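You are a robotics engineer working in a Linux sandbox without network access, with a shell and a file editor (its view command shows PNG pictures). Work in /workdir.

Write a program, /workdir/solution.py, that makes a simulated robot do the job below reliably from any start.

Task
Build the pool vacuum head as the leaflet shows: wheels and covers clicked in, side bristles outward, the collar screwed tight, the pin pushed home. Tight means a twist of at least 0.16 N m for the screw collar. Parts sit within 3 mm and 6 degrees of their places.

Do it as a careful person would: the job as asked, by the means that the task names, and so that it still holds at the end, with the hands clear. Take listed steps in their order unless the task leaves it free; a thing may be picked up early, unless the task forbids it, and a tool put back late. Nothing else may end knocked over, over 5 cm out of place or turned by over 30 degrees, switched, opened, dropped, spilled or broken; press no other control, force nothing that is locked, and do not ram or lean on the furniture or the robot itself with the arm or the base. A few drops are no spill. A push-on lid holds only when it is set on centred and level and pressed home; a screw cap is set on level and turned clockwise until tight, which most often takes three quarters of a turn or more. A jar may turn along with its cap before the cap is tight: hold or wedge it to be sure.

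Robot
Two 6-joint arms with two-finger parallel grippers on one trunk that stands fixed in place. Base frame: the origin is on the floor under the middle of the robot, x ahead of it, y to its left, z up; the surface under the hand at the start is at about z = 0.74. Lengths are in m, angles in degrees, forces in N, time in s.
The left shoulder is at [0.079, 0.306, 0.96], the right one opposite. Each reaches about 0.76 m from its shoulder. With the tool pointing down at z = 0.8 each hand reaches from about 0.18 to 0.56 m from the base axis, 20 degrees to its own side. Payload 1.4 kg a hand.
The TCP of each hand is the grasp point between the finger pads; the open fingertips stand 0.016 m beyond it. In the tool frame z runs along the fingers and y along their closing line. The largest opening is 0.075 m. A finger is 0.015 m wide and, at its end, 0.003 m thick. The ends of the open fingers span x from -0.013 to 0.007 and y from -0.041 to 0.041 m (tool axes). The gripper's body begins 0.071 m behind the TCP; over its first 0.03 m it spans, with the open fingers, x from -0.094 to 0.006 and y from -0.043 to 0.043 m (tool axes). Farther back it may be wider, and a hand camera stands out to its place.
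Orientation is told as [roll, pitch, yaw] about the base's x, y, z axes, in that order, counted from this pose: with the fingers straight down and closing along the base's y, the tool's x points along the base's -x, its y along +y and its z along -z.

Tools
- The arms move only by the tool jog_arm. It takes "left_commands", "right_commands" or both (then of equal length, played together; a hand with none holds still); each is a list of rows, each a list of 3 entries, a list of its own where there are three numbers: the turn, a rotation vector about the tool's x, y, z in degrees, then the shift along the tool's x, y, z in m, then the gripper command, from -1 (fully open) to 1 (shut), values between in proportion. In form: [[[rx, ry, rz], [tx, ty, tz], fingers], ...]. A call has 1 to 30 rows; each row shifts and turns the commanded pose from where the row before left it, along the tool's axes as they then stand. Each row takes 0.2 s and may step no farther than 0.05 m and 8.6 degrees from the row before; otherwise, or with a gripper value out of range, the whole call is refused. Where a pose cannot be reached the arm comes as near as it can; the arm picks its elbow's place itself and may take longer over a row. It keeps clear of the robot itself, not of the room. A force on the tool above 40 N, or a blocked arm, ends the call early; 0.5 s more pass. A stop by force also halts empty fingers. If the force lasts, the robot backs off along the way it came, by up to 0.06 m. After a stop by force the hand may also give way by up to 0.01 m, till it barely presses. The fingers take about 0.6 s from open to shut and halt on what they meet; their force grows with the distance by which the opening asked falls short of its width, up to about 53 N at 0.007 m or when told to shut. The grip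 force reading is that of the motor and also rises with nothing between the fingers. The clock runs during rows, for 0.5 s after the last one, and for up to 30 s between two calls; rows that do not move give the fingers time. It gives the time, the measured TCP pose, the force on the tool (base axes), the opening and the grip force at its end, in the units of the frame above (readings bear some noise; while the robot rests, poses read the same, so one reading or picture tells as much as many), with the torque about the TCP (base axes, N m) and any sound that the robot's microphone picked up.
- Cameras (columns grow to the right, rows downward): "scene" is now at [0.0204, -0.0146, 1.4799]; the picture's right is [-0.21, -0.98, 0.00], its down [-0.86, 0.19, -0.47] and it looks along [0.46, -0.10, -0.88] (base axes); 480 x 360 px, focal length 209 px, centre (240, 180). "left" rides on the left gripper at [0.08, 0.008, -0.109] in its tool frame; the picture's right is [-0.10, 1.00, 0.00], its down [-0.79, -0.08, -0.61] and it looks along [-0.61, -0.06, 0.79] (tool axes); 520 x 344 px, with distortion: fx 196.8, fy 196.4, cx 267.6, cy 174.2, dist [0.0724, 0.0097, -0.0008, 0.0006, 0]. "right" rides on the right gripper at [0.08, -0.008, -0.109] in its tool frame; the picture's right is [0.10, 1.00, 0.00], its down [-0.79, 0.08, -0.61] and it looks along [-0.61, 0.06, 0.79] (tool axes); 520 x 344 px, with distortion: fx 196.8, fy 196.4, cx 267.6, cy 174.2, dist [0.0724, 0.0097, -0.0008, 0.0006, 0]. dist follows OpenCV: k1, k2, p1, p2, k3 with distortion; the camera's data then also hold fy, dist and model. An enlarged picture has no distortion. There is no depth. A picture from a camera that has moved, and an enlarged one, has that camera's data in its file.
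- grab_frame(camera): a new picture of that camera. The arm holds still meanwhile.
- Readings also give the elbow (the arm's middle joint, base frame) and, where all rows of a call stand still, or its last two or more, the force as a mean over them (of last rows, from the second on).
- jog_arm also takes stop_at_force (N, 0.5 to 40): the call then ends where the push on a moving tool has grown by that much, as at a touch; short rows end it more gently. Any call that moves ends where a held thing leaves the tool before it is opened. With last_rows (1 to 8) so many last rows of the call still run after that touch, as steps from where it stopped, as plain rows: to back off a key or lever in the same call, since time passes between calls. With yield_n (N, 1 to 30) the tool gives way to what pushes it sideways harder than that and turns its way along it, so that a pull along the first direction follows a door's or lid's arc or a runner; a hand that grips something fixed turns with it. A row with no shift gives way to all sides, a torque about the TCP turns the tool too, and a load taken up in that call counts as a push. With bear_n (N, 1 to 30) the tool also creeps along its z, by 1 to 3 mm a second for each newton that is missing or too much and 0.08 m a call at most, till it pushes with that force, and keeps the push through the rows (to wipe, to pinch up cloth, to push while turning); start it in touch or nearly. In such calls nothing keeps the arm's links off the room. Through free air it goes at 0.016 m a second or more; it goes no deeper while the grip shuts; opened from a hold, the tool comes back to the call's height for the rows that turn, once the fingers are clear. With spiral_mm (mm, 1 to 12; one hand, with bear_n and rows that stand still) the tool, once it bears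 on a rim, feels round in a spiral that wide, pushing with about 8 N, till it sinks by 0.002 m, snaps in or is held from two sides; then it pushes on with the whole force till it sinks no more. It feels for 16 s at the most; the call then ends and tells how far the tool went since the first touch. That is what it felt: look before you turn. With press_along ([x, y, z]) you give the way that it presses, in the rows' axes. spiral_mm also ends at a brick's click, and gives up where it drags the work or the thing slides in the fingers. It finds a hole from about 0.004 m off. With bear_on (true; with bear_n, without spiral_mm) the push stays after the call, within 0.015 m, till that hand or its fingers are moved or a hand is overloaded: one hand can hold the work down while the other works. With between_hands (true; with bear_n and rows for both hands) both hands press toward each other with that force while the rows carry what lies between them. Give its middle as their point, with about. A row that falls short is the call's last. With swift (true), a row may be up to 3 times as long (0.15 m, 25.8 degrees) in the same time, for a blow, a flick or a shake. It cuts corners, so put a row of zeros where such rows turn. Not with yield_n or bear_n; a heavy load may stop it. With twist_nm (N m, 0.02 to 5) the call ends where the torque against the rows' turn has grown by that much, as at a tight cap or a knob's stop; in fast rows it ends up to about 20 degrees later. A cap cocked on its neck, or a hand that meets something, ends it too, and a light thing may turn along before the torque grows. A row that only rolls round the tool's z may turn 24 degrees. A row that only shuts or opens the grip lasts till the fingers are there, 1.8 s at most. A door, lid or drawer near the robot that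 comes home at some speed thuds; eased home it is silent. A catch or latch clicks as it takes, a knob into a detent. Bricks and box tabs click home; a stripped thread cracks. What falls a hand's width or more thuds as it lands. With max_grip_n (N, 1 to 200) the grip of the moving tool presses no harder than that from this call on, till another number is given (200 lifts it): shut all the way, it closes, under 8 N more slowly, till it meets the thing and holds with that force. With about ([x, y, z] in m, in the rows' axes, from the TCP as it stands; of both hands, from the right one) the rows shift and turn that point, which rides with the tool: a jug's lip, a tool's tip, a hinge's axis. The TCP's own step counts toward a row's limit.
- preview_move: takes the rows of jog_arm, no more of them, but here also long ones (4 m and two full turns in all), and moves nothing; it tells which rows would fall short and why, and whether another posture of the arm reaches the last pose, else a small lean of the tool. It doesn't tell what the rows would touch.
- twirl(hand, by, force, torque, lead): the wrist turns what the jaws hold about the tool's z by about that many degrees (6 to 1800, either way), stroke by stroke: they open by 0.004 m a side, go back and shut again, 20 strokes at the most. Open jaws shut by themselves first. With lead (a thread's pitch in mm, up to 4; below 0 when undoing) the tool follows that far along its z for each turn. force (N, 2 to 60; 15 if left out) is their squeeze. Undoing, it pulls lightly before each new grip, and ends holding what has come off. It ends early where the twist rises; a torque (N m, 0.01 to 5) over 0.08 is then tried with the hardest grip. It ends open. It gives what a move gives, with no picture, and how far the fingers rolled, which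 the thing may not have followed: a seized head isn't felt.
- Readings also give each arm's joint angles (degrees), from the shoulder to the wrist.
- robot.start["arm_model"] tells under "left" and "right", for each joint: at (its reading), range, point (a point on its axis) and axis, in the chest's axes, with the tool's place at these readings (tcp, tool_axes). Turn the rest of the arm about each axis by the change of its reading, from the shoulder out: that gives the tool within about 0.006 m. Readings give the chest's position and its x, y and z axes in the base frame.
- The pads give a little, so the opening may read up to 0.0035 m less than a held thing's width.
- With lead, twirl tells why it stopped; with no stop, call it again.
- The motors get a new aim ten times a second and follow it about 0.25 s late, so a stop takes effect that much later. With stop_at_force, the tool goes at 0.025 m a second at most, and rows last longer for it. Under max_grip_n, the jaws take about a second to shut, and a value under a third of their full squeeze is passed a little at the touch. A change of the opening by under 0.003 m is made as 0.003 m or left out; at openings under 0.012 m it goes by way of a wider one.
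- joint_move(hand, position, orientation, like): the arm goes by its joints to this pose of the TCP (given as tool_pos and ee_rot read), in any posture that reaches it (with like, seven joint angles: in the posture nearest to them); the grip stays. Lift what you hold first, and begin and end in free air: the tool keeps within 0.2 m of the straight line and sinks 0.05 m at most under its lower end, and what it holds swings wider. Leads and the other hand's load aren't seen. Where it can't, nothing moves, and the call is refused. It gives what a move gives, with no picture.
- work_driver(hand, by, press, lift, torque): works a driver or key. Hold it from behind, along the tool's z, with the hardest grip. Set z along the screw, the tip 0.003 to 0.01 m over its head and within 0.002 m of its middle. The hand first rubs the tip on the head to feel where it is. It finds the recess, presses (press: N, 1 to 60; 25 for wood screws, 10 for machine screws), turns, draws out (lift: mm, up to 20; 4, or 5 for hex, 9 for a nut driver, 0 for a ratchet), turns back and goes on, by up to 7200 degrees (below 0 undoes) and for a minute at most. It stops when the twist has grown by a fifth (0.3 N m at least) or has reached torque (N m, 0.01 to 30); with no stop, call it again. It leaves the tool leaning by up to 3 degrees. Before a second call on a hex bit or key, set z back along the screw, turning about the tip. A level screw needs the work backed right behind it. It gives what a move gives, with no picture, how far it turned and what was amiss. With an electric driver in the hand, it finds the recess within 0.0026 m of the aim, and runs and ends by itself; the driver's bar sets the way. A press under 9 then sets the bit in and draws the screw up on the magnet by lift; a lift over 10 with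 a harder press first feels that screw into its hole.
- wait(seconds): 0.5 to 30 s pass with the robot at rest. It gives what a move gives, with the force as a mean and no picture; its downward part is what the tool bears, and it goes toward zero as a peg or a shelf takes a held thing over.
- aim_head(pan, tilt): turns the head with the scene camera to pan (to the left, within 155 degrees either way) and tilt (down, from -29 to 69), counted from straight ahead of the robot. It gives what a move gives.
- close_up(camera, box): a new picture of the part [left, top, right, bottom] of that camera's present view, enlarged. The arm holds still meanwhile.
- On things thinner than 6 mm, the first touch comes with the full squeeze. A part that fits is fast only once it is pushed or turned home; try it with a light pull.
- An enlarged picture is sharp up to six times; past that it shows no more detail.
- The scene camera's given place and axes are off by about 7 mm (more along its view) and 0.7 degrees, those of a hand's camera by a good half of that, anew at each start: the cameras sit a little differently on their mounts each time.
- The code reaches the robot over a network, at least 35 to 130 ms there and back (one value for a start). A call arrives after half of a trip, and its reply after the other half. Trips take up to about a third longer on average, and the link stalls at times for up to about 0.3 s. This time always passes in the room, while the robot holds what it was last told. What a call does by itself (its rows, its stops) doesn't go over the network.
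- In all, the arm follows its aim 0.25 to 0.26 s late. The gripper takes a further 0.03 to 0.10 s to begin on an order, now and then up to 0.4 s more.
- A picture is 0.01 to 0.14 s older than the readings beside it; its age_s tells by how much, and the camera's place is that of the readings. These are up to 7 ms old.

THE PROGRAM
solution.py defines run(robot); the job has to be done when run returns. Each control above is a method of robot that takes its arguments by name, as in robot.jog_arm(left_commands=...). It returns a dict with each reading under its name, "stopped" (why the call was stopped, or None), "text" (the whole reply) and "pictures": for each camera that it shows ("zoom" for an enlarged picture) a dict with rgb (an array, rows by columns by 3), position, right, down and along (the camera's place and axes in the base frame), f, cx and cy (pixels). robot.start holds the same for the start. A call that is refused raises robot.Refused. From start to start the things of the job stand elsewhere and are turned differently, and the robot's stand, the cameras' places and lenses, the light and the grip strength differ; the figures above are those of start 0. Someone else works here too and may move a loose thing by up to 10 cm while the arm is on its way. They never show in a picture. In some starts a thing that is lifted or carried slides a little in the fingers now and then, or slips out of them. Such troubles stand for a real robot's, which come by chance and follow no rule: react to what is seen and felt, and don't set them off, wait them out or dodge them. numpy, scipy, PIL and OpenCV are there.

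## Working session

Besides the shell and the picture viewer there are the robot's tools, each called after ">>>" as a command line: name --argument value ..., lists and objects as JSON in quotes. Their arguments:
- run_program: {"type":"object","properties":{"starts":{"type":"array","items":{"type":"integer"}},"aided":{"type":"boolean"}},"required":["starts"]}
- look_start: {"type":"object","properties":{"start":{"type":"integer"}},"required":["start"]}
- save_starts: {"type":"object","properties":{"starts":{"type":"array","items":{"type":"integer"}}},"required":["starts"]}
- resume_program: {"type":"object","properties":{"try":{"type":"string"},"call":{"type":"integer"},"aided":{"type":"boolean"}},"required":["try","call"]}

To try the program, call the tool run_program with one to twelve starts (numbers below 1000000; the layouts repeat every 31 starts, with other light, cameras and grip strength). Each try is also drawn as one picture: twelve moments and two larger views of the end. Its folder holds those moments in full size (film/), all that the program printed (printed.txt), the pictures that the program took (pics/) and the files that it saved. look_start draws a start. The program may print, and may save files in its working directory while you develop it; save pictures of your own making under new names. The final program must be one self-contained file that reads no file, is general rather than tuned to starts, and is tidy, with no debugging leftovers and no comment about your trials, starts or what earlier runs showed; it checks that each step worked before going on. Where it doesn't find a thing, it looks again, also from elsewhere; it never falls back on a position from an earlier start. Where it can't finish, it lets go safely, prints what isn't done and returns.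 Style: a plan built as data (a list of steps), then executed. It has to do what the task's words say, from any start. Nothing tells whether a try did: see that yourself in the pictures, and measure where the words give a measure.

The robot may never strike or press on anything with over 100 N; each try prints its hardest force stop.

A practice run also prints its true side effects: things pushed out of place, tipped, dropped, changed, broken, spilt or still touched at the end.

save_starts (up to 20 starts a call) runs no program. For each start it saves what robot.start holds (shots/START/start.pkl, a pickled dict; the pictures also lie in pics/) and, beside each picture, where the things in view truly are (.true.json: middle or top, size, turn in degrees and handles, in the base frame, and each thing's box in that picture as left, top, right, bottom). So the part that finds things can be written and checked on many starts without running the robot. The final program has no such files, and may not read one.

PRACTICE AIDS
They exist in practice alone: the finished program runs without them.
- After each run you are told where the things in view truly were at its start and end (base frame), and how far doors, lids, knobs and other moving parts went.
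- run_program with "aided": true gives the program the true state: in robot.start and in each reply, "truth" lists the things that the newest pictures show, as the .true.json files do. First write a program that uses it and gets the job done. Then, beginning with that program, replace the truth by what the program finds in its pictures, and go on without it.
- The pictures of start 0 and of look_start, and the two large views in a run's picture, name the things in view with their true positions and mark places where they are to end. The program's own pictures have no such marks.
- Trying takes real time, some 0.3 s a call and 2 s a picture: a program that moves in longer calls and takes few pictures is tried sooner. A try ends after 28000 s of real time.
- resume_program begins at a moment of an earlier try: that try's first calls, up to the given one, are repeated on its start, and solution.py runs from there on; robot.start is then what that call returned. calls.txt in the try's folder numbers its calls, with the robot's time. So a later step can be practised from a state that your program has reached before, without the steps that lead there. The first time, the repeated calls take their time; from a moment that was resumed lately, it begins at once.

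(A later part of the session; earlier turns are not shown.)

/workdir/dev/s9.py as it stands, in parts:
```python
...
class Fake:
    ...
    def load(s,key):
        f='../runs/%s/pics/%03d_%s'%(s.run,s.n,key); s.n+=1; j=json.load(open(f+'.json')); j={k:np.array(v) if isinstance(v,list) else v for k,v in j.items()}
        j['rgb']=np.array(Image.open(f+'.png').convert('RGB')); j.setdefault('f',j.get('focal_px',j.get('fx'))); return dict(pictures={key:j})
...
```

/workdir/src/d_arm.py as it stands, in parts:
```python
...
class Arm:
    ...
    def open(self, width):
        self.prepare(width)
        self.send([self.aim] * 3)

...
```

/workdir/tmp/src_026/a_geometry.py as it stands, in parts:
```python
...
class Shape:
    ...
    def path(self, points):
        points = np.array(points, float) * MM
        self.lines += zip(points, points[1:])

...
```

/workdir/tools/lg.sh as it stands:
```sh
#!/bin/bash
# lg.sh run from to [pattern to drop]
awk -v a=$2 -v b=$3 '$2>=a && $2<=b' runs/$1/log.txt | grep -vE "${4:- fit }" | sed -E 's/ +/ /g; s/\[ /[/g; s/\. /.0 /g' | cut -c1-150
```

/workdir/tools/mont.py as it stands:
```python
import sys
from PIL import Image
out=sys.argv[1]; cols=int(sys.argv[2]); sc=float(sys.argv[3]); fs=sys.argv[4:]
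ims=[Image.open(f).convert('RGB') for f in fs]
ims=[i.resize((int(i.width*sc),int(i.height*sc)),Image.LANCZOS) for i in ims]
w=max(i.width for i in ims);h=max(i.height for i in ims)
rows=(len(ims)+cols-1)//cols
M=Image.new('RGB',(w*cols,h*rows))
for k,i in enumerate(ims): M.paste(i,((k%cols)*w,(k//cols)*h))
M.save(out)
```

View /workdir/runs/027_start186/film.png

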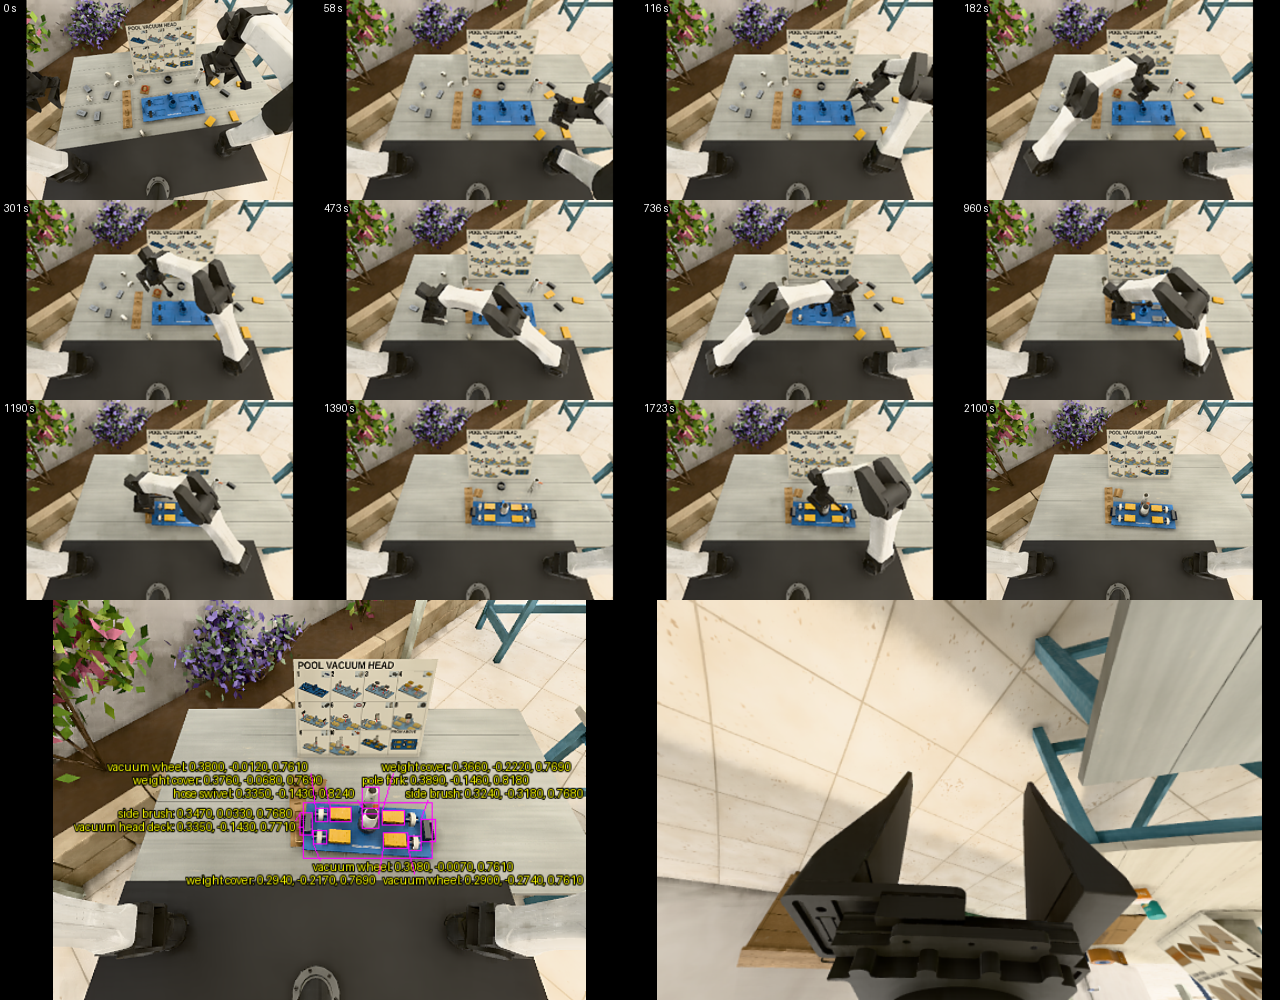

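```bash
cd /workdir; tools/lg.sh 027_start186 0 20 "xxx" | head -40; tools/lg.sh 027_start186 245 480 "standing|trim|glimpse|fit [0-9]+ held" | head -70; python tools/mont.py tmp/m.png 2 1.4 runs/027_start186/film/03_182s.png runs/027_start186/film/04_301s.png runs/027_start186/film/05_473s.png runs/027_start186/film/06_736s.png
```

```text
 0 0 STEP 0 find the parts and calibrate the arms real 0 cpu 1
 2 6 KEYS {"left joints allow a turn about the tool's z of": '[120.0, -120.0]'}
 4 12 KEYS {"right joints allow a turn about the tool's z of": '[120.0, -120.0]'}
 14 12 overview 0.53 None
 14 12 missing ['pin']
 109 245 sweep [0.6 -0.4 0.8] []
 109 245 STATE 00
 109 245 STEP 1 fit the wheel no.0 1 real 354 cpu 39
 114 263 fit 25 inspect wheel [1.54, 0.56] [472.7 361.3 762.5]
 114 263 take wheel left 4.7 at [472.7 361.3 762.5] w 0.0141 q [-8.0 45.7 85.7 45.7 90.6 8.4]
 116 266 fit 26 inspect wheel [1.38, 0.58] [472.7 361.7 762.3]
 118 268 fit 27 inspect wheel [1.31, 0.6] [473.3 361.6 761.8]
 120 271 grip 13.100000000000001 14.1 53.0
 122 274 held 0.48 [0.3 0.1 -0.4 -0.4 0.0 -0.3] w 13.1
 122 274 place False [320.8 198.6 785.1] q [15.9 17.6 133.3 26.2 90.0 74.3]
 135 304 fit 30 inspect wheel [1.8, 0.52] [320.3 208.2 760.5]
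 135 304 take wheel right 0.8 at [320.3 208.2 760.5] w 0.0141 q [62.1 61.8 56.1 40.5 90.6 0.5]
 137 307 fit 31 inspect wheel [1.6, 0.45] [320.3 207.6 760.2]
 139 309 fit 32 inspect wheel [1.33, 0.52] [320.9 208.6 759.3]
 152 328 grip 13.2 14.1 53.1
 154 330 held 0.56 [0.2 0.3 -0.4 -1.1 0.0 -1.1] w 13.1
 154 330 place False [466.0 -104.6 782.8] q [32.1 50.5 79.2 54.1 95.7 -88.7]
 168 355 fit 35 inspect wheel [2.08, 0.6] [467.6 -106.5 760.6]
 168 355 take wheel right 0.0 at [467.6 -106.5 760.6] w 0.0141 q [30.1 49.8 78.4 55.8 90.5 -91.9]
 170 358 fit 36 inspect wheel [1.97, 0.52] [467.3 -106.8 760.2]
 172 360 fit 37 inspect wheel [1.46, 0.51] [467.4 -106.6 759.6]
 174 364 grip 13.0 14.1 52.7
 176 366 held 0.57 [0.2 0.2 -0.2 -0.9 -0.0 -0.5] w 13.0
 176 366 place True [320.0 -268.0 787.3] q [5.5 24.2 123.7 36.1 91.6 4.0 ]
 180 373 deck 0.52 [0.1 -4.0 -0.1 -0.1 0.0 -0.9]
 188 384 GATE 26.3 aim [0.0 0.] passed
 194 393 GATE 16.5 aim [0.0 0.] passed
 198 400 deck 0.54 [-2.7 0.1 -0.3 0.0 0.0 -0.7]
 198 400 GATE 10 aim [0.0 0.] passed
 201 404 press 10 [-0.4 -0.8 13.0 ]
 202 404 HEARD snap
 202 406 KEYS {'heard': 'snap'}
 202 406 press 20 [0.1 0.2 23.9]
 205 411 STATE 01
 205 411 STEP 2 fit the wheel no.0 2 real 599 cpu 51
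 211 432 fit 51 inspect wheel [1.41, 0.47] [556.2 193.4 761.3]
 211 432 take wheel left 5.0 at [556.2 193.4 761.3] w 0.0141 q [13.4 58.7 60.1 50.8 82.3 -36.0 ]
 213 435 fit 52 inspect wheel [1.3, 0.54] [556.8 193.3 761.7]
 215 437 fit 53 inspect wheel [1.36, 0.63] [557.4 194.5 761.3]
 216 439 grip 13.0 14.1 53.1
 218 442 held 0.42 [-0.5 0.0 0.1 -0.0 0.0 -0.5] w 13.0
 218 442 place False [300.1 205.9 786.8] q [35.8 18.7 132.4 29.0 93.5 -55.8]
 231 473 fit 56 inspect wheel [1.82, 0.52] [295.4 205.8 760.7]
 231 473 take wheel right 0.8 at [295.4 205.8 760.7] w 0.0141 q [62.2 60.3 58.7 42.5 78.2 -27.1]
 233 476 fit 57 inspect wheel [1.61, 0.49] [295.8 206.0 760.6]
 235 478 fit 58 inspect wheel [1.2, 0.49] [295.6 206.0 760.1]
```

View /workdir/tmp/m.png

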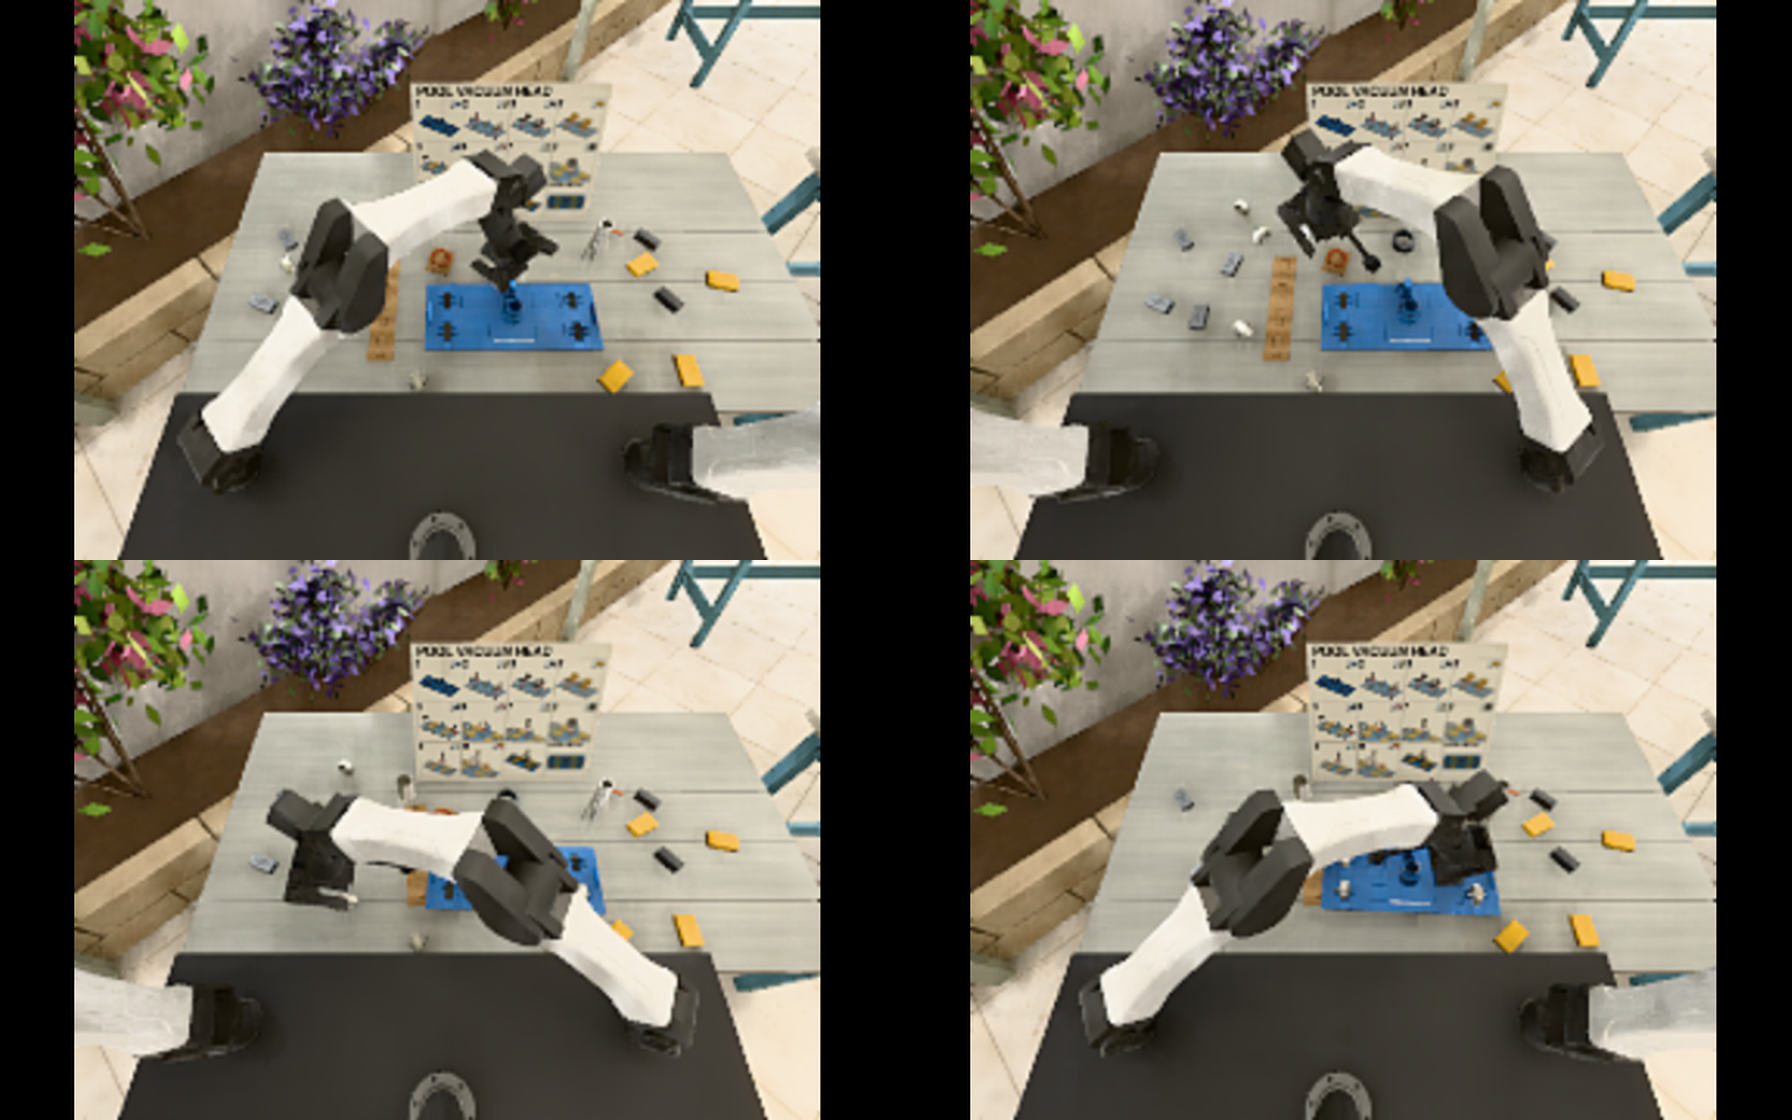

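```bash
cd /workdir; tools/lg.sh 027_start186 300 345 "xxx" | head -40; ls runs/027_start186/pics | sed -n 1,400p | awk 'NR%8==1' | head -30 | tr '\n' ' '; sed -n 125,172p runs/027_start186/calls.txt | cut -c1-140
```

```text
 135 304 fit 30 inspect wheel [1.8, 0.52] [320.3 208.2 760.5]
 135 304 take wheel right 0.8 at [320.3 208.2 760.5] w 0.0141 q [62.1 61.8 56.1 40.5 90.6 0.5]
 137 307 fit 31 inspect wheel [1.6, 0.45] [320.3 207.6 760.2]
 139 309 fit 32 inspect wheel [1.33, 0.52] [320.9 208.6 759.3]
 151 326 trim 11 [0.0 -3.3 0.0 -0.2 -0.1 0.9]
 152 328 grip 13.2 14.1 53.1
 154 330 fit 33 held wheel 0.56 [317.9 201.9 766.6]
 154 330 held 0.56 [0.2 0.3 -0.4 -1.1 0.0 -1.1] w 13.1
 154 330 place False [466.0 -104.6 782.8] q [32.1 50.5 79.2 54.1 95.7 -88.7]
 158 341 fit 34 held wheel 0.61 [466.3 -107.8 774.5]
000_left.json 009_zoom.json 013_zoom.json 022_zoom.json 031_zoom.json 044_zoom.json 057_zoom.json 066_zoom.json 077_zoom.json 091_zoom.json 099_zoom.json 1016_zoom.json 1033_zoom.json 1043_zoom.json 1059_zoom.json 1080_zoom.json 108_zoom.json 1096_zoom.json 1104_zoom.json 1124_zoom.json 1136_zoom.json 1154_zoom.json 1163_zoom.json 1171_zoom.json 118_zoom.json 1203_zoom.json 1214_zoom.json 121_zoom.json 1234_zoom.json 1244_zoom.json 125 280.9 s jog_arm
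126 282.2 s jog_arm
127 283.6 s jog_arm
128 286.1 s jog_arm
129 292.9 s jog_arm
130 293.7 s jog_arm
131 294.5 s joint_move
132 301.2 s jog_arm
133 303.9 s jog_arm
134 304.0 s close_up
135 304.3 s close_up
136 306.8 s jog_arm
137 306.9 s close_up
138 309.1 s jog_arm
139 309.2 s close_up
140 310.8 s jog_arm
141 312.2 s jog_arm
142 313.8 s jog_arm
143 315.2 s jog_arm
144 316.6 s jog_arm
145 318.0 s jog_arm
146 319.4 s jog_arm
147 320.8 s jog_arm
148 322.2 s jog_arm
149 323.6 s jog_arm
150 325.0 s jog_arm
151 326.5 s jog_arm
152 328.3 s jog_arm
153 330.5 s jog_arm
154 330.6 s close_up
155 333.1 s jog_arm
156 338.8 s jog_arm
157 340.8 s jog_arm
158 340.9 s close_up
159 343.1 s jog_arm
160 344.3 s jog_arm
161 345.7 s jog_arm
162 347.9 s jog_arm
163 348.8 s joint_move
164 351.1 s jog_arm
165 353.4 s jog_arm
166 355.2 s jog_arm
167 355.3 s close_up
168 355.7 s close_up
169 358.0 s jog_arm
170 358.1 s close_up
171 360.3 s jog_arm
172 360.4 s close_up
```

```bash
cd /workdir; cat dev/hooks.py; cat dev/lib2.py
```

```text
import pickle, time, traceback, os
np.set_printoptions(precision=1, suppress=True, linewidth=220)
DEV = dict(moves=[], fits=[], decks=[], t=0, n=0, keys=set(), log=None, calls=0)
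def note(*a):
    if DEV['log'] is None: DEV['log'] = open('log.txt', 'w')
    print('%4d %5.0f' % (DEV['calls'], DEV['t']), *a, file=DEV['log'], flush=True)
def dev_reply(arm, r):
    DEV['t'] = r['time']
    new = set(r) - DEV['keys']; DEV['keys'] |= set(r)
    if new and len(new) < 6: note('KEYS', {k: str(r[k])[:150] for k in new})
    if r.get('stopped'): note('STOPPED', r['stopped'], '|', r['text'][:300].replace('\n', ' '))
def dev_move(arm, path, way, peak):
    DEV['moves'].append(dict(t=DEV['t'], side=arm.side, q0=path[0], goal=path[-1], q=arm.q, aim=peak, way=way, load=arm.load))
def dev_kick(arm, turns, start): DEV.setdefault('kicks', []).append(dict(t=DEV['t'], side=arm.side, turns=turns, got=arm.q - start, q=start, st=arm.friction.sticking.copy(), load=arm.load))
def dev_pic(pic): return dict(jpg=cv2.imencode('.jpg', pic.rgb, [1, 95])[1], f=pic.f, c=pic.centre, cam=pic.T, d=pic.distance)
def dev_deck(bench, pics, hand, reach):
    w = DEV['w']; K = {id(k.shape): k.name for k in PARTS}
    DEV['decks'].append(dict(n=DEV['n'] + 1, t=DEV['t'], pics=[dev_pic(p) for p in pics], tool=hand[0][1], w=w.arm.opening, held=[(K[id(s)], T) for s, T in hand[1:]], reach=reach, deck=bench.deck, side=w.arm.side,
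                             fitted=[(t.kind.name, t.T) for t in bench.fitted], q=w.arm.q, strain=w.arm.strain, mount=w.arm.mount, load=w.arm.load))
def dev_fit(stage, name, q, T, pic=None, shape=None, others=(), extra=None):
    if pic is None: return
    DEV['n'] += 1; os.makedirs('ov', exist_ok=True); im = pic.rgb.copy()
    for p in visible(shape, T, pic, others, 6)[1]: cv2.circle(im, tuple(np.round(p * 16).astype(int)), 8, (255, 0, 0), -1, cv2.LINE_AA, 4)
    cv2.putText(im, '%d %s %s %s' % (DEV['n'], stage, name, np.round(q, 2).tolist()), (3, 14), 0, .5, (0, 255, 0), 1)
    cv2.imwrite('ov/%03d_%s_%s.jpg' % (DEV['n'], stage, name), im[..., ::-1])
    if stage != 'deck': note('   fit', DEV['n'], stage, name, np.round(q, 2).tolist(), T[:3, 3] * 1e3)
    if stage in ('inspect', 'held', 'seated'):
        DEV['fits'].append(dict(n=DEV['n'], stage=stage, name=name, q=q, T=T, jpg=cv2.imencode('.jpg', pic.rgb, [1, 93])[1], f=pic.f, c=pic.centre, cam=pic.T, tool=others[0][1], w=DEV['w'].arm.opening, deck=DEV['w'].bench.deck, extra=extra))
class Counting:
    def __init__(s, robot): s.r = robot; s.start = robot.start; s.Refused = robot.Refused
    def __getattr__(s, k):
        def f(**kw):
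            DEV['calls'] += 1
            return getattr(s.r, k)(**kw)
        return f
def dev_state(w, name, step):
    S = dict(calls=DEV['calls'], step=step, arms=[{k: getattr(a, k) for k in ('aim', 'q', 'mount', 'fingers', 'load', 'opening', 'strain')} | dict(cal=a.calibration.values, views=a.calibration.views, fr=(a.friction.terms, a.friction.spread)) for a in w.arms],
             arm=w.arm and w.arm.side, deck=w.bench.deck, middle=w.bench.middle, loose=[(t.kind.name, t.T) for t in w.bench.loose], fitted=[(t.kind.name, t.T) for t in w.bench.fitted],
             start={k: v for k, v in DEV['start'].items() if k not in ('pictures', 'text', 'truth')} | dict(pictures={k: dict(v, rgb=v['rgb'].shape) for k, v in DEV['start']['pictures'].items()}))
    os.makedirs('state', exist_ok=True); pickle.dump(S, open('state/%s.pkl' % name, 'wb')); note('STATE', name)
def dev_restore(robot, S):
    now = robot.start; st = S['start']; robot.start = DEV['start'] = dict(st, pictures={k: dict(v, rgb=np.zeros(v['rgb'], np.uint8)) for k, v in st['pictures'].items()})
    w = DEV['w'] = Job(robot); K = {k.name: k for k in PARTS + [TRAY, STAND]}
    for a, s in zip(w.arms, S['arms']):
        for k in ('aim', 'q', 'mount', 'fingers', 'load', 'opening', 'strain'): setattr(a, k, s[k])
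        a.sent = a.chain.fk(a.aim); a.calibration.use(s['cal']); a.calibration.views = s['views']; a.friction.terms, a.friction.spread = s['fr']
        if a.side == S['arm']: w.arm = a
    b = w.bench; b.deck, b.middle = S['deck'], S['middle']; b.loose = [Thing(K[n], T) for n, T in S['loose']]; b.fitted = [Thing(K[n], T) for n, T in S['fitted']]
    DEV['calls'] = S['calls']; w.step = S['step']
    return w
def dev_save():
    pickle.dump(dict(moves=DEV['moves'], fits=DEV['fits'], decks=DEV['decks'], kicks=DEV.get('kicks'), views=DEV.get('views'), wides=DEV.get('wides')), open('data.pkl', 'wb'))
def dev_claim(tag):
    for k in range(99):
        try: os.close(os.open('/tmp/claim_%s_%d' % (tag, k), os.O_CREAT | os.O_EXCL)); return k
        except FileExistsError: pass
def dev_run(robot, only=range(99), state=None, go_on=False):
    robot = Counting(robot); DEV['start'] = robot.start; t0 = time.time(); failed = []
    w = DEV['w'] = dev_restore(robot, state) if state else Job(robot)
    try:
        for i, (name, *step) in enumerate(plan()):
            if state and i <= state['step'] or i not in only or {18: 17, 20: 19}.get(i) in failed: continue
            note('STEP', i, name, 'real %.0f cpu %.0f' % (time.time() - t0, time.process_time()))
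            trouble = w.attempt(*step)
            if trouble:
                print('FAILED', name, repr(trouble)); failed += [i] + [20] * (i == 19); w.give_up()
                if not go_on or i == 0: break
            dev_state(w, '%02d' % i, i); dev_save()
    except Exception as e:
        note(traceback.format_exc()); print(repr(e))
    dev_save()
def dev_views(w, kind, T, views):
    b = w.bench
    DEV.setdefault('views', []).append(dict(t=DEV['t'], name=kind.name, T=T, views=[[dev_pic(p) for p in v] for v in views], deck=b.deck, middle=b.middle, truth=DEV.get('truth'),
        fitted=[(t.kind.name, t.T) for t in b.fitted], loose=[(t.kind.name, t.T) for t in b.loose]))
_suspects = Bench.suspects
def suspects(b, kind, pic, hand, around):
    DEV.setdefault('wides', []).append(dict(t=DEV['t'], name=kind.name, pic=dev_pic(pic), tool=hand[0][1], w=DEV['w'].arm.opening, deck=b.deck, middle=b.middle, truth=DEV.get('truth'),
        fitted=[(t.kind.name, t.T) for t in b.fitted], loose=[(t.kind.name, t.T) for t in b.loose]))
    return _suspects(b, kind, pic, hand, around)
Bench.suspects = suspects
import os,pickle,glob,sys,time
_d=os.path.dirname(os.path.abspath(__file__))
for _f in sorted(glob.glob(os.path.join(_d,'../src/*.py'))): exec(compile(open(_f).read(),_f,'exec'))
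exec(open(os.path.join(_d,'draw.py')).read())
def dev_reply(*a): pass
dev_views=dev_kick=dev_move=dev_fit=dev_deck=note=dev_reply
np.set_printoptions(precision=2,suppress=True,linewidth=200)
def mosaic0(D):
    t=D['tiles']; w=D['wide']; out=[]
    for k,z in enumerate(t):
        x,y=k%4*120,100+k//4*90; a=w['rgb'][y:y+90,x:x+120].astype(np.float32); b=cv2.resize(z['rgb'],(120,90),interpolation=cv2.INTER_AREA).astype(np.float32)
        out.append(np.clip(z['rgb']*np.median((a+5)/(b+5),(0,1)),0,255).astype(np.uint8))
    return dict(t[0],rgb=np.vstack([np.hstack(out[:4]),np.hstack(out[4:])]))
KINDS={k.name:k for k in PARTS+[TRAY,STAND]}
def unpic(p):
    return Picture(dict(rgb=cv2.imdecode(p['jpg'],1),f=p['f'],cx=p['c'][0]+.5,cy=p['c'][1]+.5),p['cam'],p.get('d',.2))
def undeck(d):
    B=Bench(None); B.deck=d['deck'].copy(); B.fitted=[Thing(KINDS[n],T) for n,T in d['fitted']]
    return B,[unpic(p) for p in d['pics']],[(hand_shape(d['w']),d['tool'])]+[(KINDS[n].shape,T) for n,T in d['held']]
def over(pic,shape,T,others,txt='',col=(255,0,0),im=None):
    im=pic.rgb.copy() if im is None else im
    for p in visible(shape,T,pic,others,5)[1]: cv2.circle(im,tuple(np.round(p*16).astype(int)),8,col,-1,cv2.LINE_AA,4)
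    cv2.putText(im,txt,(3,14),0,.5,(0,255,0),1); return im
def sheet(ims,cols,f='/workdir/tmp/m.png'):
    ims=list(ims)+[np.zeros_like(ims[0])]*(-len(ims)%cols)
    cv2.imwrite(f,np.vstack([np.hstack(ims[i:i+cols]) for i in range(0,len(ims),cols)])[...,::-1])
U=np.repeat([MM,DEG],3)
```

```bash
cd /workdir; ls runs/027_start186/pics | grep -E "^(13|15|16|17|18|2[0-3])[0-9]_zoom.(png|jpg)" | tr '\n' ' '; P=runs/027_start186/pics; E=$(ls $P | grep -E "^134_zoom" | grep -v json | sed 's/.*\.//'); python tools/mont.py tmp/m.png 3 1 $P/134_zoom.$E $P/137_zoom.$E $P/154_zoom.$E $P/158_zoom.$E $P/167_zoom.$E $P/179_zoom.$E $P/210_zoom.$E $P/218_zoom.$E $P/230_zoom.$E
```

```text
134_zoom.png 139_zoom.png 151_zoom.png 163_zoom.png 164_zoom.png 166_zoom.png 168_zoom.png 184_zoom.png 189_zoom.png 202_zoom.png 204_zoom.png 208_zoom.png 211_zoom.png 212_zoom.png 214_zoom.png 215_zoom.png 221_zoom.png 227_zoom.png 232_zoom.png 234_zoom.png Traceback (most recent call last):
  File "/workdir/tools/mont.py", line 4, in <module>
    ims=[Image.open(f).convert('RGB') for f in fs]
         ~~~~~~~~~~^^^
    fp = builtins.open(filename, "rb")
FileNotFoundError: [Errno 2] No such file or directory: 'runs/027_start186/pics/137_zoom.png'
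```

```bash
cd /workdir; P=runs/027_start186/pics; cat $P/134_zoom.json | cut -c1-600; echo; ls $P/*.png | sed 's/.*\///; s/_zoom.png//' | sort -n | awk '$1>100 && $1<240' | tr '\n' ' '; echo; awk '$1>100 && $1<240 && /close_up/ {printf "%s ",$1}' runs/027_start186/calls.txt
```

```text
{"position": [0.5023, -0.2839, 1.0548], "right": [0.9559, -0.2071, 0.2085], "down": [-0.2777, -0.8685, 0.4107], "along": [0.0959, -0.4505, -0.8876], "f": 208.8, "cx": 262.8, "cy": 174.9, "age_s": 0.105}

103 104 108 109 114 115 117 118 120 121 124 125 127 128 134 139 140 142 144 149 151 163 164 166 168 184 189 198 199 202 204 208 211 212 214 215 221 227 232 234 
101 103 104 109 113 114 116 118 122 124 134 135 137 139 154 158 167 168 170 172 176 179 180 182 183 188 194 198 200 210 211 213 215 218 220 230 231 233 235 239 
```

```bash
cd /workdir; cat > tools/pk.py <<'E'
import sys,glob,os,subprocess
run,t0,t1=sys.argv[1],float(sys.argv[2]),float(sys.argv[3]); sel=eval(sys.argv[4]) if len(sys.argv)>4 else None
calls=[l.split() for l in open(f'runs/{run}/calls.txt') if 'close_up' in l]
pics=sorted(glob.glob(f'runs/{run}/pics/*_zoom.png'),key=lambda f:int(os.path.basename(f).split('_')[0]))
print(len(calls),len(pics))
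L=[(float(c[1]),p) for c,p in zip(calls,pics) if t0<=float(c[1])<=t1]
if sel is not None: L=[L[i] for i in sel]
print([t for t,_ in L])
subprocess.run(['python','tools/mont.py','tmp/m.png',sys.argv[5] if len(sys.argv)>5 else '3',sys.argv[6] if len(sys.argv)>6 else '1']+[p for _,p in L])
E
python tools/pk.py 027_start186 275 480 | head -3;  python tools/pk.py 027_start186 275 480 "[1,2,5,6,7,8,13,20,25]"
```

```text
402 402
[278.6, 304.0, 304.3, 306.9, 309.2, 330.6, 340.9, 355.3, 355.7, 358.1, 360.4, 366.1, 373.1, 373.2, 376.6, 376.7, 384.3, 393.4, 399.6, 402.4, 432.0, 432.3, 434.8, 437.4, 441.7, 446.8, 472.8, 473.2, 475.6, 478.1]
402 402
[304.0, 304.3, 330.6, 340.9, 355.3, 355.7, 373.2, 432.0, 446.8]
```

View /workdir/tmp/m.png

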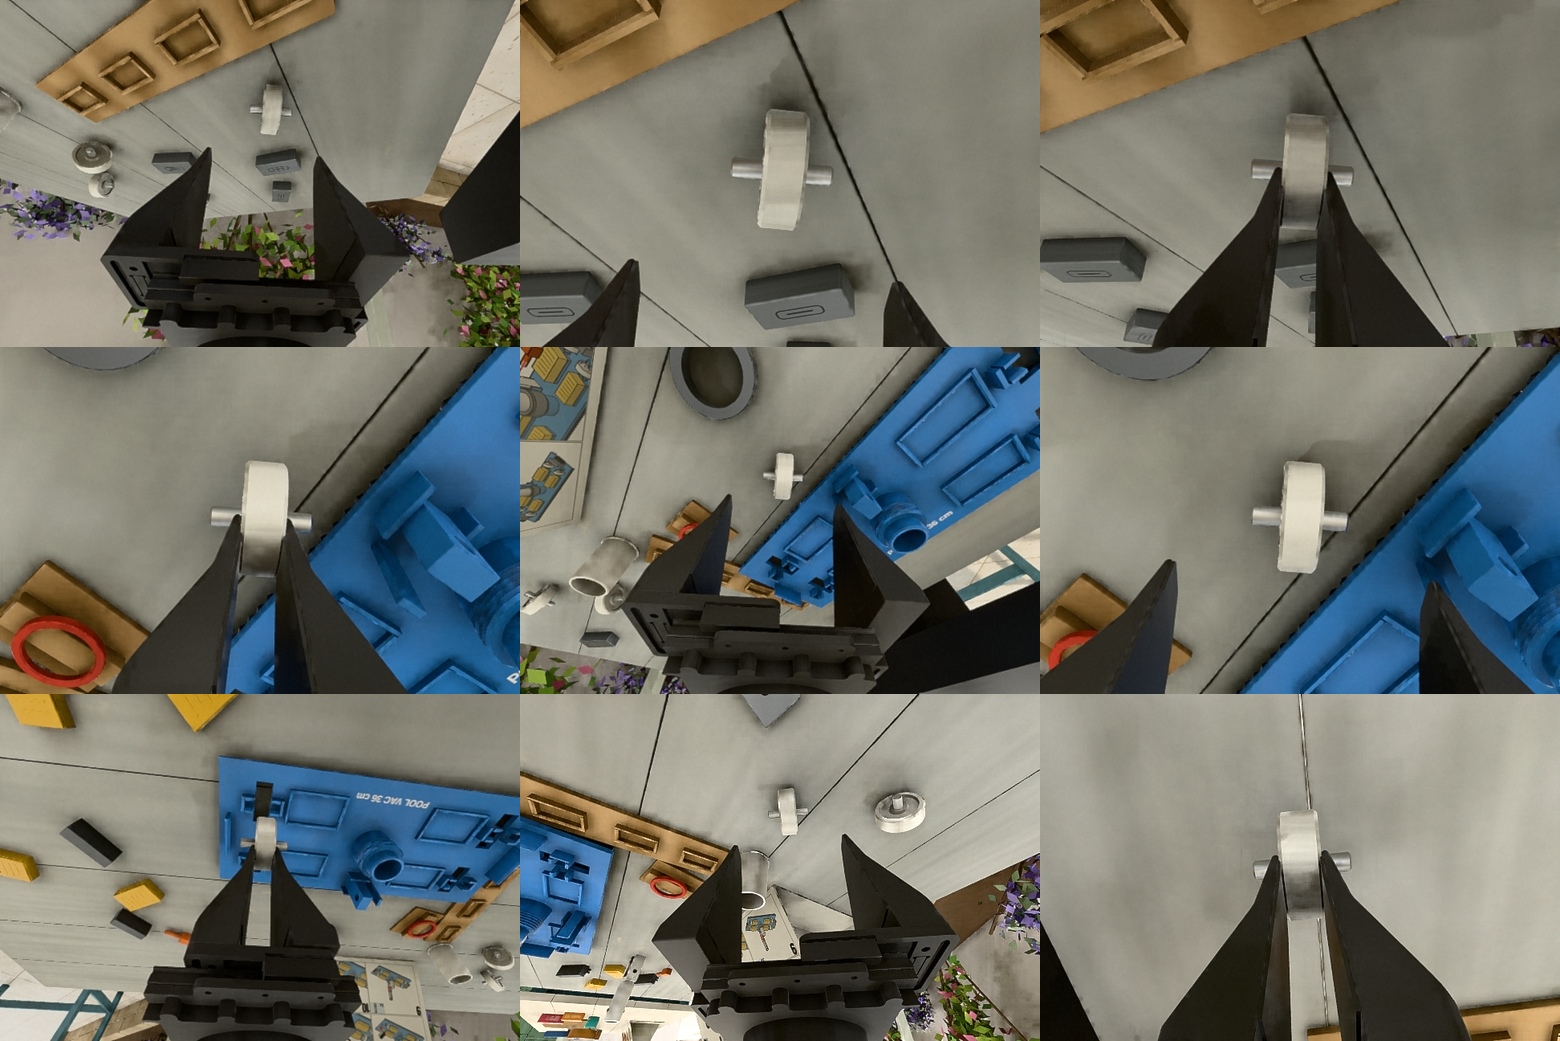

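```bash
cd /workdir; cat > tools/mv.py <<'E'
import sys,pickle,numpy as np
np.set_printoptions(precision=1,suppress=True,linewidth=220)
D=pickle.load(open(f'runs/{sys.argv[1]}/data.pkl','rb')); t0,t1=float(sys.argv[2]),float(sys.argv[3]); d=np.degrees
L=[(m['t'],'move %s goal %s from %s miss %s lead %s'%(m['side'][0],d(m['goal']),d(m['q0']-m['goal']),d(m['q']-m['goal']),d(m['aim']-m['q']))) for m in D['moves']]
L+=[(k['t'],'kick %s want %s got %s'%(k['side'][0],d(k['turns']),d(k['got']))) for k in D['kicks'] or []]
import re
for t,s in sorted(L):
    if t0<=t<=t1: print('%.0f'%t,re.sub(r' +',' ',s).replace('[ ','['))
E
python tools/mv.py 027_start186 292 365
```

```text
294 move l goal [-105. -0. 105. 70. 90. -0.] from [121. 11.5 24.4 -33. -0.2 74.1] miss [0. -0.4 0.7 -0.2 0.6 -0.2] lead [-0.5 -1.1 -1.5 1.5 0.6 -0.7]
304 move r goal [62.2 58.5 53.4 46.6 91.5 1.1] from [-167.3 -57.9 51.3 23.4 -1.6 -1.2] miss [-0.1 -0. -0.2 0. 0.2 0.2] lead [0.7 1.7 -1.3 -1.5 0.8 0.7]
307 move r goal [62.1 60.4 54.2 43.9 90.6 0.5] from [0. -1.9 -1. 2.7 1.1 0.7] miss [0. 0. -0.5 0.2 0.2 0.3] lead [0. 1.7 1.1 -1.6 -1.2 -1.1]
309 move r goal [62.1 61.7 56.4 40.3 90.8 0.4] from [0. -1.2 -2.8 3.7 0. 0.4] miss [0. -0.2 0.1 -0.4 0. 0.3] lead [-0. 1.9 0.6 -1.2 -0.1 -1.1]
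311 kick r want [0. 0.3 0. -0. -0. 0. ] got [0. 0.4 0.1 -0.1 0. 0. ]
312 kick r want [0. -0.3 0. -0. -0. 0. ] got [0. 0. 0. -0. -0. -0.1]
314 kick r want [0. -0.3 0. -0. 0. 0. ] got [-0. -0. 0.1 -0. -0. -0. ]
315 kick r want [0. -0.3 0. -0. 0. 0. ] got [0. 0. 0. 0. 0. 0.]
317 kick r want [0. -0.3 0. -0. 0. 0. ] got [0. 0. 0. 0. 0. 0.]
318 kick r want [0. -0.3 0. -0. 0. 0. ] got [-0.1 0.1 -0.2 0.2 -0.1 0. ]
319 kick r want [0. -0.3 0. -0. 0. 0. ] got [0. 0. -0.1 0. 0. 0. ]
321 kick r want [0. -0.3 0. -0. 0. 0. ] got [-0. 0. -0. 0. -0. -0.]
322 kick r want [0. -0.3 0. -0. 0. 0. ] got [-0. -0. 0. -0. 0. 0.1]
324 kick r want [0. -0.3 0. -0. -0. 0. ] got [-0. 0. -0. 0. -0. -0.]
325 kick r want [0. -0.3 0. -0. -0. 0. ] got [-0. -0. 0. -0. -0. -0.]
326 kick r want [0. -0.3 0. -0. -0. 0. ] got [-0. 0.1 -0.1 0.1 -0. -0. ]
330 move r goal [62.1 60.4 54.1 44.2 90.7 0.6] from [0. 1.8 2.4 -4.2 0. 0. ] miss [-0. 1.7 0.3 -0. -0. -0. ] lead [0. -1.7 -1.8 1.6 0. 0. ]
333 move r goal [62. 60.6 51.7 48.3 90.7 0.6] from [0. 1.5 2.7 -4.2 0. 0. ] miss [0.1 1.9 -0.5 0.4 0.1 -0. ] lead [-0. -1.8 -1.1 1.2 -0.1 0. ]
339 move r goal [32. 47.7 77. 59.1 95.7 -88.8] from [30.1 14.7 -25.9 -10.4 -4.9 89.3] miss [0. 1.8 0.2 -0. 0.1 0.2] lead [-0.6 -2.2 0.7 1.4 1. -1.1]
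341 move r goal [32.1 48.8 78. 57.1 95.8 -88.5] from [0. 0.8 -0.8 2. 0. 0. ] miss [-0. 0.7 -0.3 0.2 -0.1 0. ] lead [0. -1. 1. -1.5 0.1 -0.1]
343 move r goal [32.1 50.6 79.7 53.5 95.7 -89.3] from [0. -1.1 -2. 3.8 0. 0.8] miss [0.1 0.1 -0.5 0.6 0.1 0.1] lead [-0.1 1.3 1.3 -2. -0. -1.1]
348 move r goal [32.1 47.1 76. 60.9 95.8 -89.2] from [0. 3.6 3.1 -6.7 0. 0. ] miss [0. 1.6 0.3 -0.2 -0. -0.1] lead [-0. -1.9 -1.5 1.6 -0. 0. ]
351 move r goal [32.2 46.9 73.9 64.9 95.8 -89.2] from [0. 1.9 2.3 -4.2 0. 0. ] miss [-0. 2. -0.1 -0.1 -0. -0. ] lead [0. -2.2 -1.1 1.4 -0. -0.1]
353 move r goal [30. 46.1 74.3 63.6 90.5 -91.3] from [2.2 2.8 -0.4 1.2 5.2 2.1] miss [0. 1.8 -0.2 -0. 0. -0. ] lead [-0.7 -2.1 1. -1.4 -1.1 -1. ]
355 move r goal [30. 46.5 75. 62.5 90.5 -91.3] from [0. 1.4 -0.9 1.1 0. 0. ] miss [-0. 0.7 -0.4 0.3 -0. -0. ] lead [0. -2.2 1.2 -1.7 -0. -0. ]
358 move r goal [30. 48. 76.9 59.1 90.5 -91.9] from [0. -0.8 -2.3 3.6 0. 0.5] miss [0. -0.2 -0.2 0.1 0. -0.2] lead [-0. 1.6 1. -1.6 -0.1 -0.8]
360 move r goal [30. 50.1 78.1 56.2 90.5 -92.1] from [0. -2.3 -1.4 3. 0. 0. ] miss [-0. -0.1 -0.1 0. 0. -0. ] lead [-0. 1.4 1. -1.6 -0. -0.1]
362 kick r want [0. 0.2 0. -0. 0. 0. ] got [-0. -0. 0.1 -0.1 0. -0. ]
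```

```bash
cd /workdir; python - <<'E'
import sys,pickle,numpy as np
np.set_printoptions(precision=1,suppress=True,linewidth=220)
D=pickle.load(open('runs/027_start186/data.pkl','rb')); d=np.degrees
for m in D['moves']:
    if m['side']=='right' and m['t']<560 and m['way'][1]:
        print('%.0f'%m['t'],'goal',d(m['goal'][:4]),'from %.1f miss %.1f lead %.1f model %.1f'%(d(m['q0']-m['goal'])[1],d(m['q']-m['goal'])[1],d(m['aim']-m['q'])[1],d(m['aim']-m['goal'])[1]),m['way'][1])
E
```

```text
12 goal [-105.    0.  105.   70.] from 3.0 miss -1.2 lead -0.3 model -1.5 -1.0
39 goal [ 10.4  11.4 112.5  56.1] from -12.3 miss 0.8 lead 1.1 model 1.9 1.0
51 goal [63.7 33.  96.6 64.4] from -20.8 miss 0.3 lead 1.0 model 1.3 1.0
58 goal [-25.5 -20.4 142.   50.5] from 53.6 miss 1.1 lead -1.0 model 0.1 -1.0
64 goal [-25.2 -18.4 104.8  85.5] from -0.9 miss -0.3 lead 1.0 model 0.7 1.0
80 goal [-20.4   3.4 151.8  14.8] from -18.9 miss 0.1 lead 0.9 model 1.0 1.0
85 goal [50.1 39.9 83.6 71.9] from -36.4 miss -0.3 lead 1.4 model 1.1 1.0
87 goal [50.3 40.9 84.8 69.7] from -1.3 miss -0.3 lead 1.6 model 1.3 1.0
100 goal [ 40.9   2.2 146.6  23.8] from 38.3 miss 0.4 lead -1.1 model -0.7 -1.0
103 goal [ 40.8   6.1 148.3  18.1] from -3.5 miss 0.1 lead 0.9 model 1.0 1.0
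108 goal [-13.2  28.2  99.1  72.5] from -22.0 miss 0.0 lead 1.2 model 1.2 1.0
118 goal [-14.7  42.1  94.   72.3] from -13.9 miss 0.0 lead 1.3 model 1.3 1.0
123 goal [ 26.8   3.  140.2  29.8] from 39.1 miss 0.4 lead -1.3 model -0.9 -1.0
127 goal [ 26.8  -1.7 135.2  39.8] from 5.2 miss -0.1 lead -1.1 model -1.1 -1.0
139 goal [ 14.7   0.8 143.8  17.2] from -5.4 miss 0.1 lead 0.9 model 1.0 1.0
147 goal [-105.    0.  105.   70.] from 0.9 miss -1.0 lead -0.0 model -1.0 -1.0
245 goal [-15.6  30.5  80.6  57.8] from -31.0 miss 0.2 lead 1.4 model 1.5 1.0
256 goal [-105.    0.  105.   70.] from 30.7 miss 0.7 lead -1.2 model -0.5 -1.0
304 goal [62.2 58.5 53.4 46.6] from -57.9 miss -0.0 lead 1.7 model 1.7 1.0
307 goal [62.1 60.4 54.2 43.9] from -1.9 miss 0.0 lead 1.7 model 1.7 1.0
309 goal [62.1 61.7 56.4 40.3] from -1.2 miss -0.2 lead 1.9 model 1.7 1.0
353 goal [30.  46.1 74.3 63.6] from 2.8 miss 1.8 lead -2.1 model -0.3 -1.0
355 goal [30.  46.5 75.  62.5] from 1.4 miss 0.7 lead -2.2 model -1.5 -1.0
360 goal [30.  50.1 78.1 56.2] from -2.3 miss -0.1 lead 1.4 model 1.3 1.0
366 goal [30.  47.7 76.2 60.2] from 2.2 miss 0.2 lead -2.1 model -1.9 -1.0
372 goal [  5.4  14.7 116.5  52.8] from 33.2 miss -0.1 lead -1.4 model -1.6 -1.0
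376 goal [  4.5  17.8 122.3  41.8] from -3.2 miss -0.0 lead 1.0 model 1.0 1.0
424 goal [-105.    0.  105.   70.] from 17.3 miss 0.2 lead -1.6 model -1.4 -1.0
473 goal [62.4 57.6 54.9 48.6] from -57.5 miss -0.2 lead 1.8 model 1.6 1.0
476 goal [62.4 58.9 56.8 45.9] from -1.5 miss 0.2 lead 1.5 model 1.7 1.0
478 goal [62.4 59.9 59.5 41.6] from -0.8 miss 0.1 lead 1.6 model 1.6 1.0
484 goal [62.4 58.2 57.2 45.7] from 1.8 miss 0.3 lead -2.7 model -2.4 -1.0
490 goal [  3.   18.1 111.3  44.3] from 40.4 miss -0.2 lead -1.6 model -1.9 -1.0
494 goal [  4.   21.9 116.   34.4] from -3.9 miss -0.1 lead 1.1 model 1.1 1.0
534 goal [-105.    0.  105.   70.] from 23.0 miss -0.0 lead -1.5 model -1.5 -1.0
```

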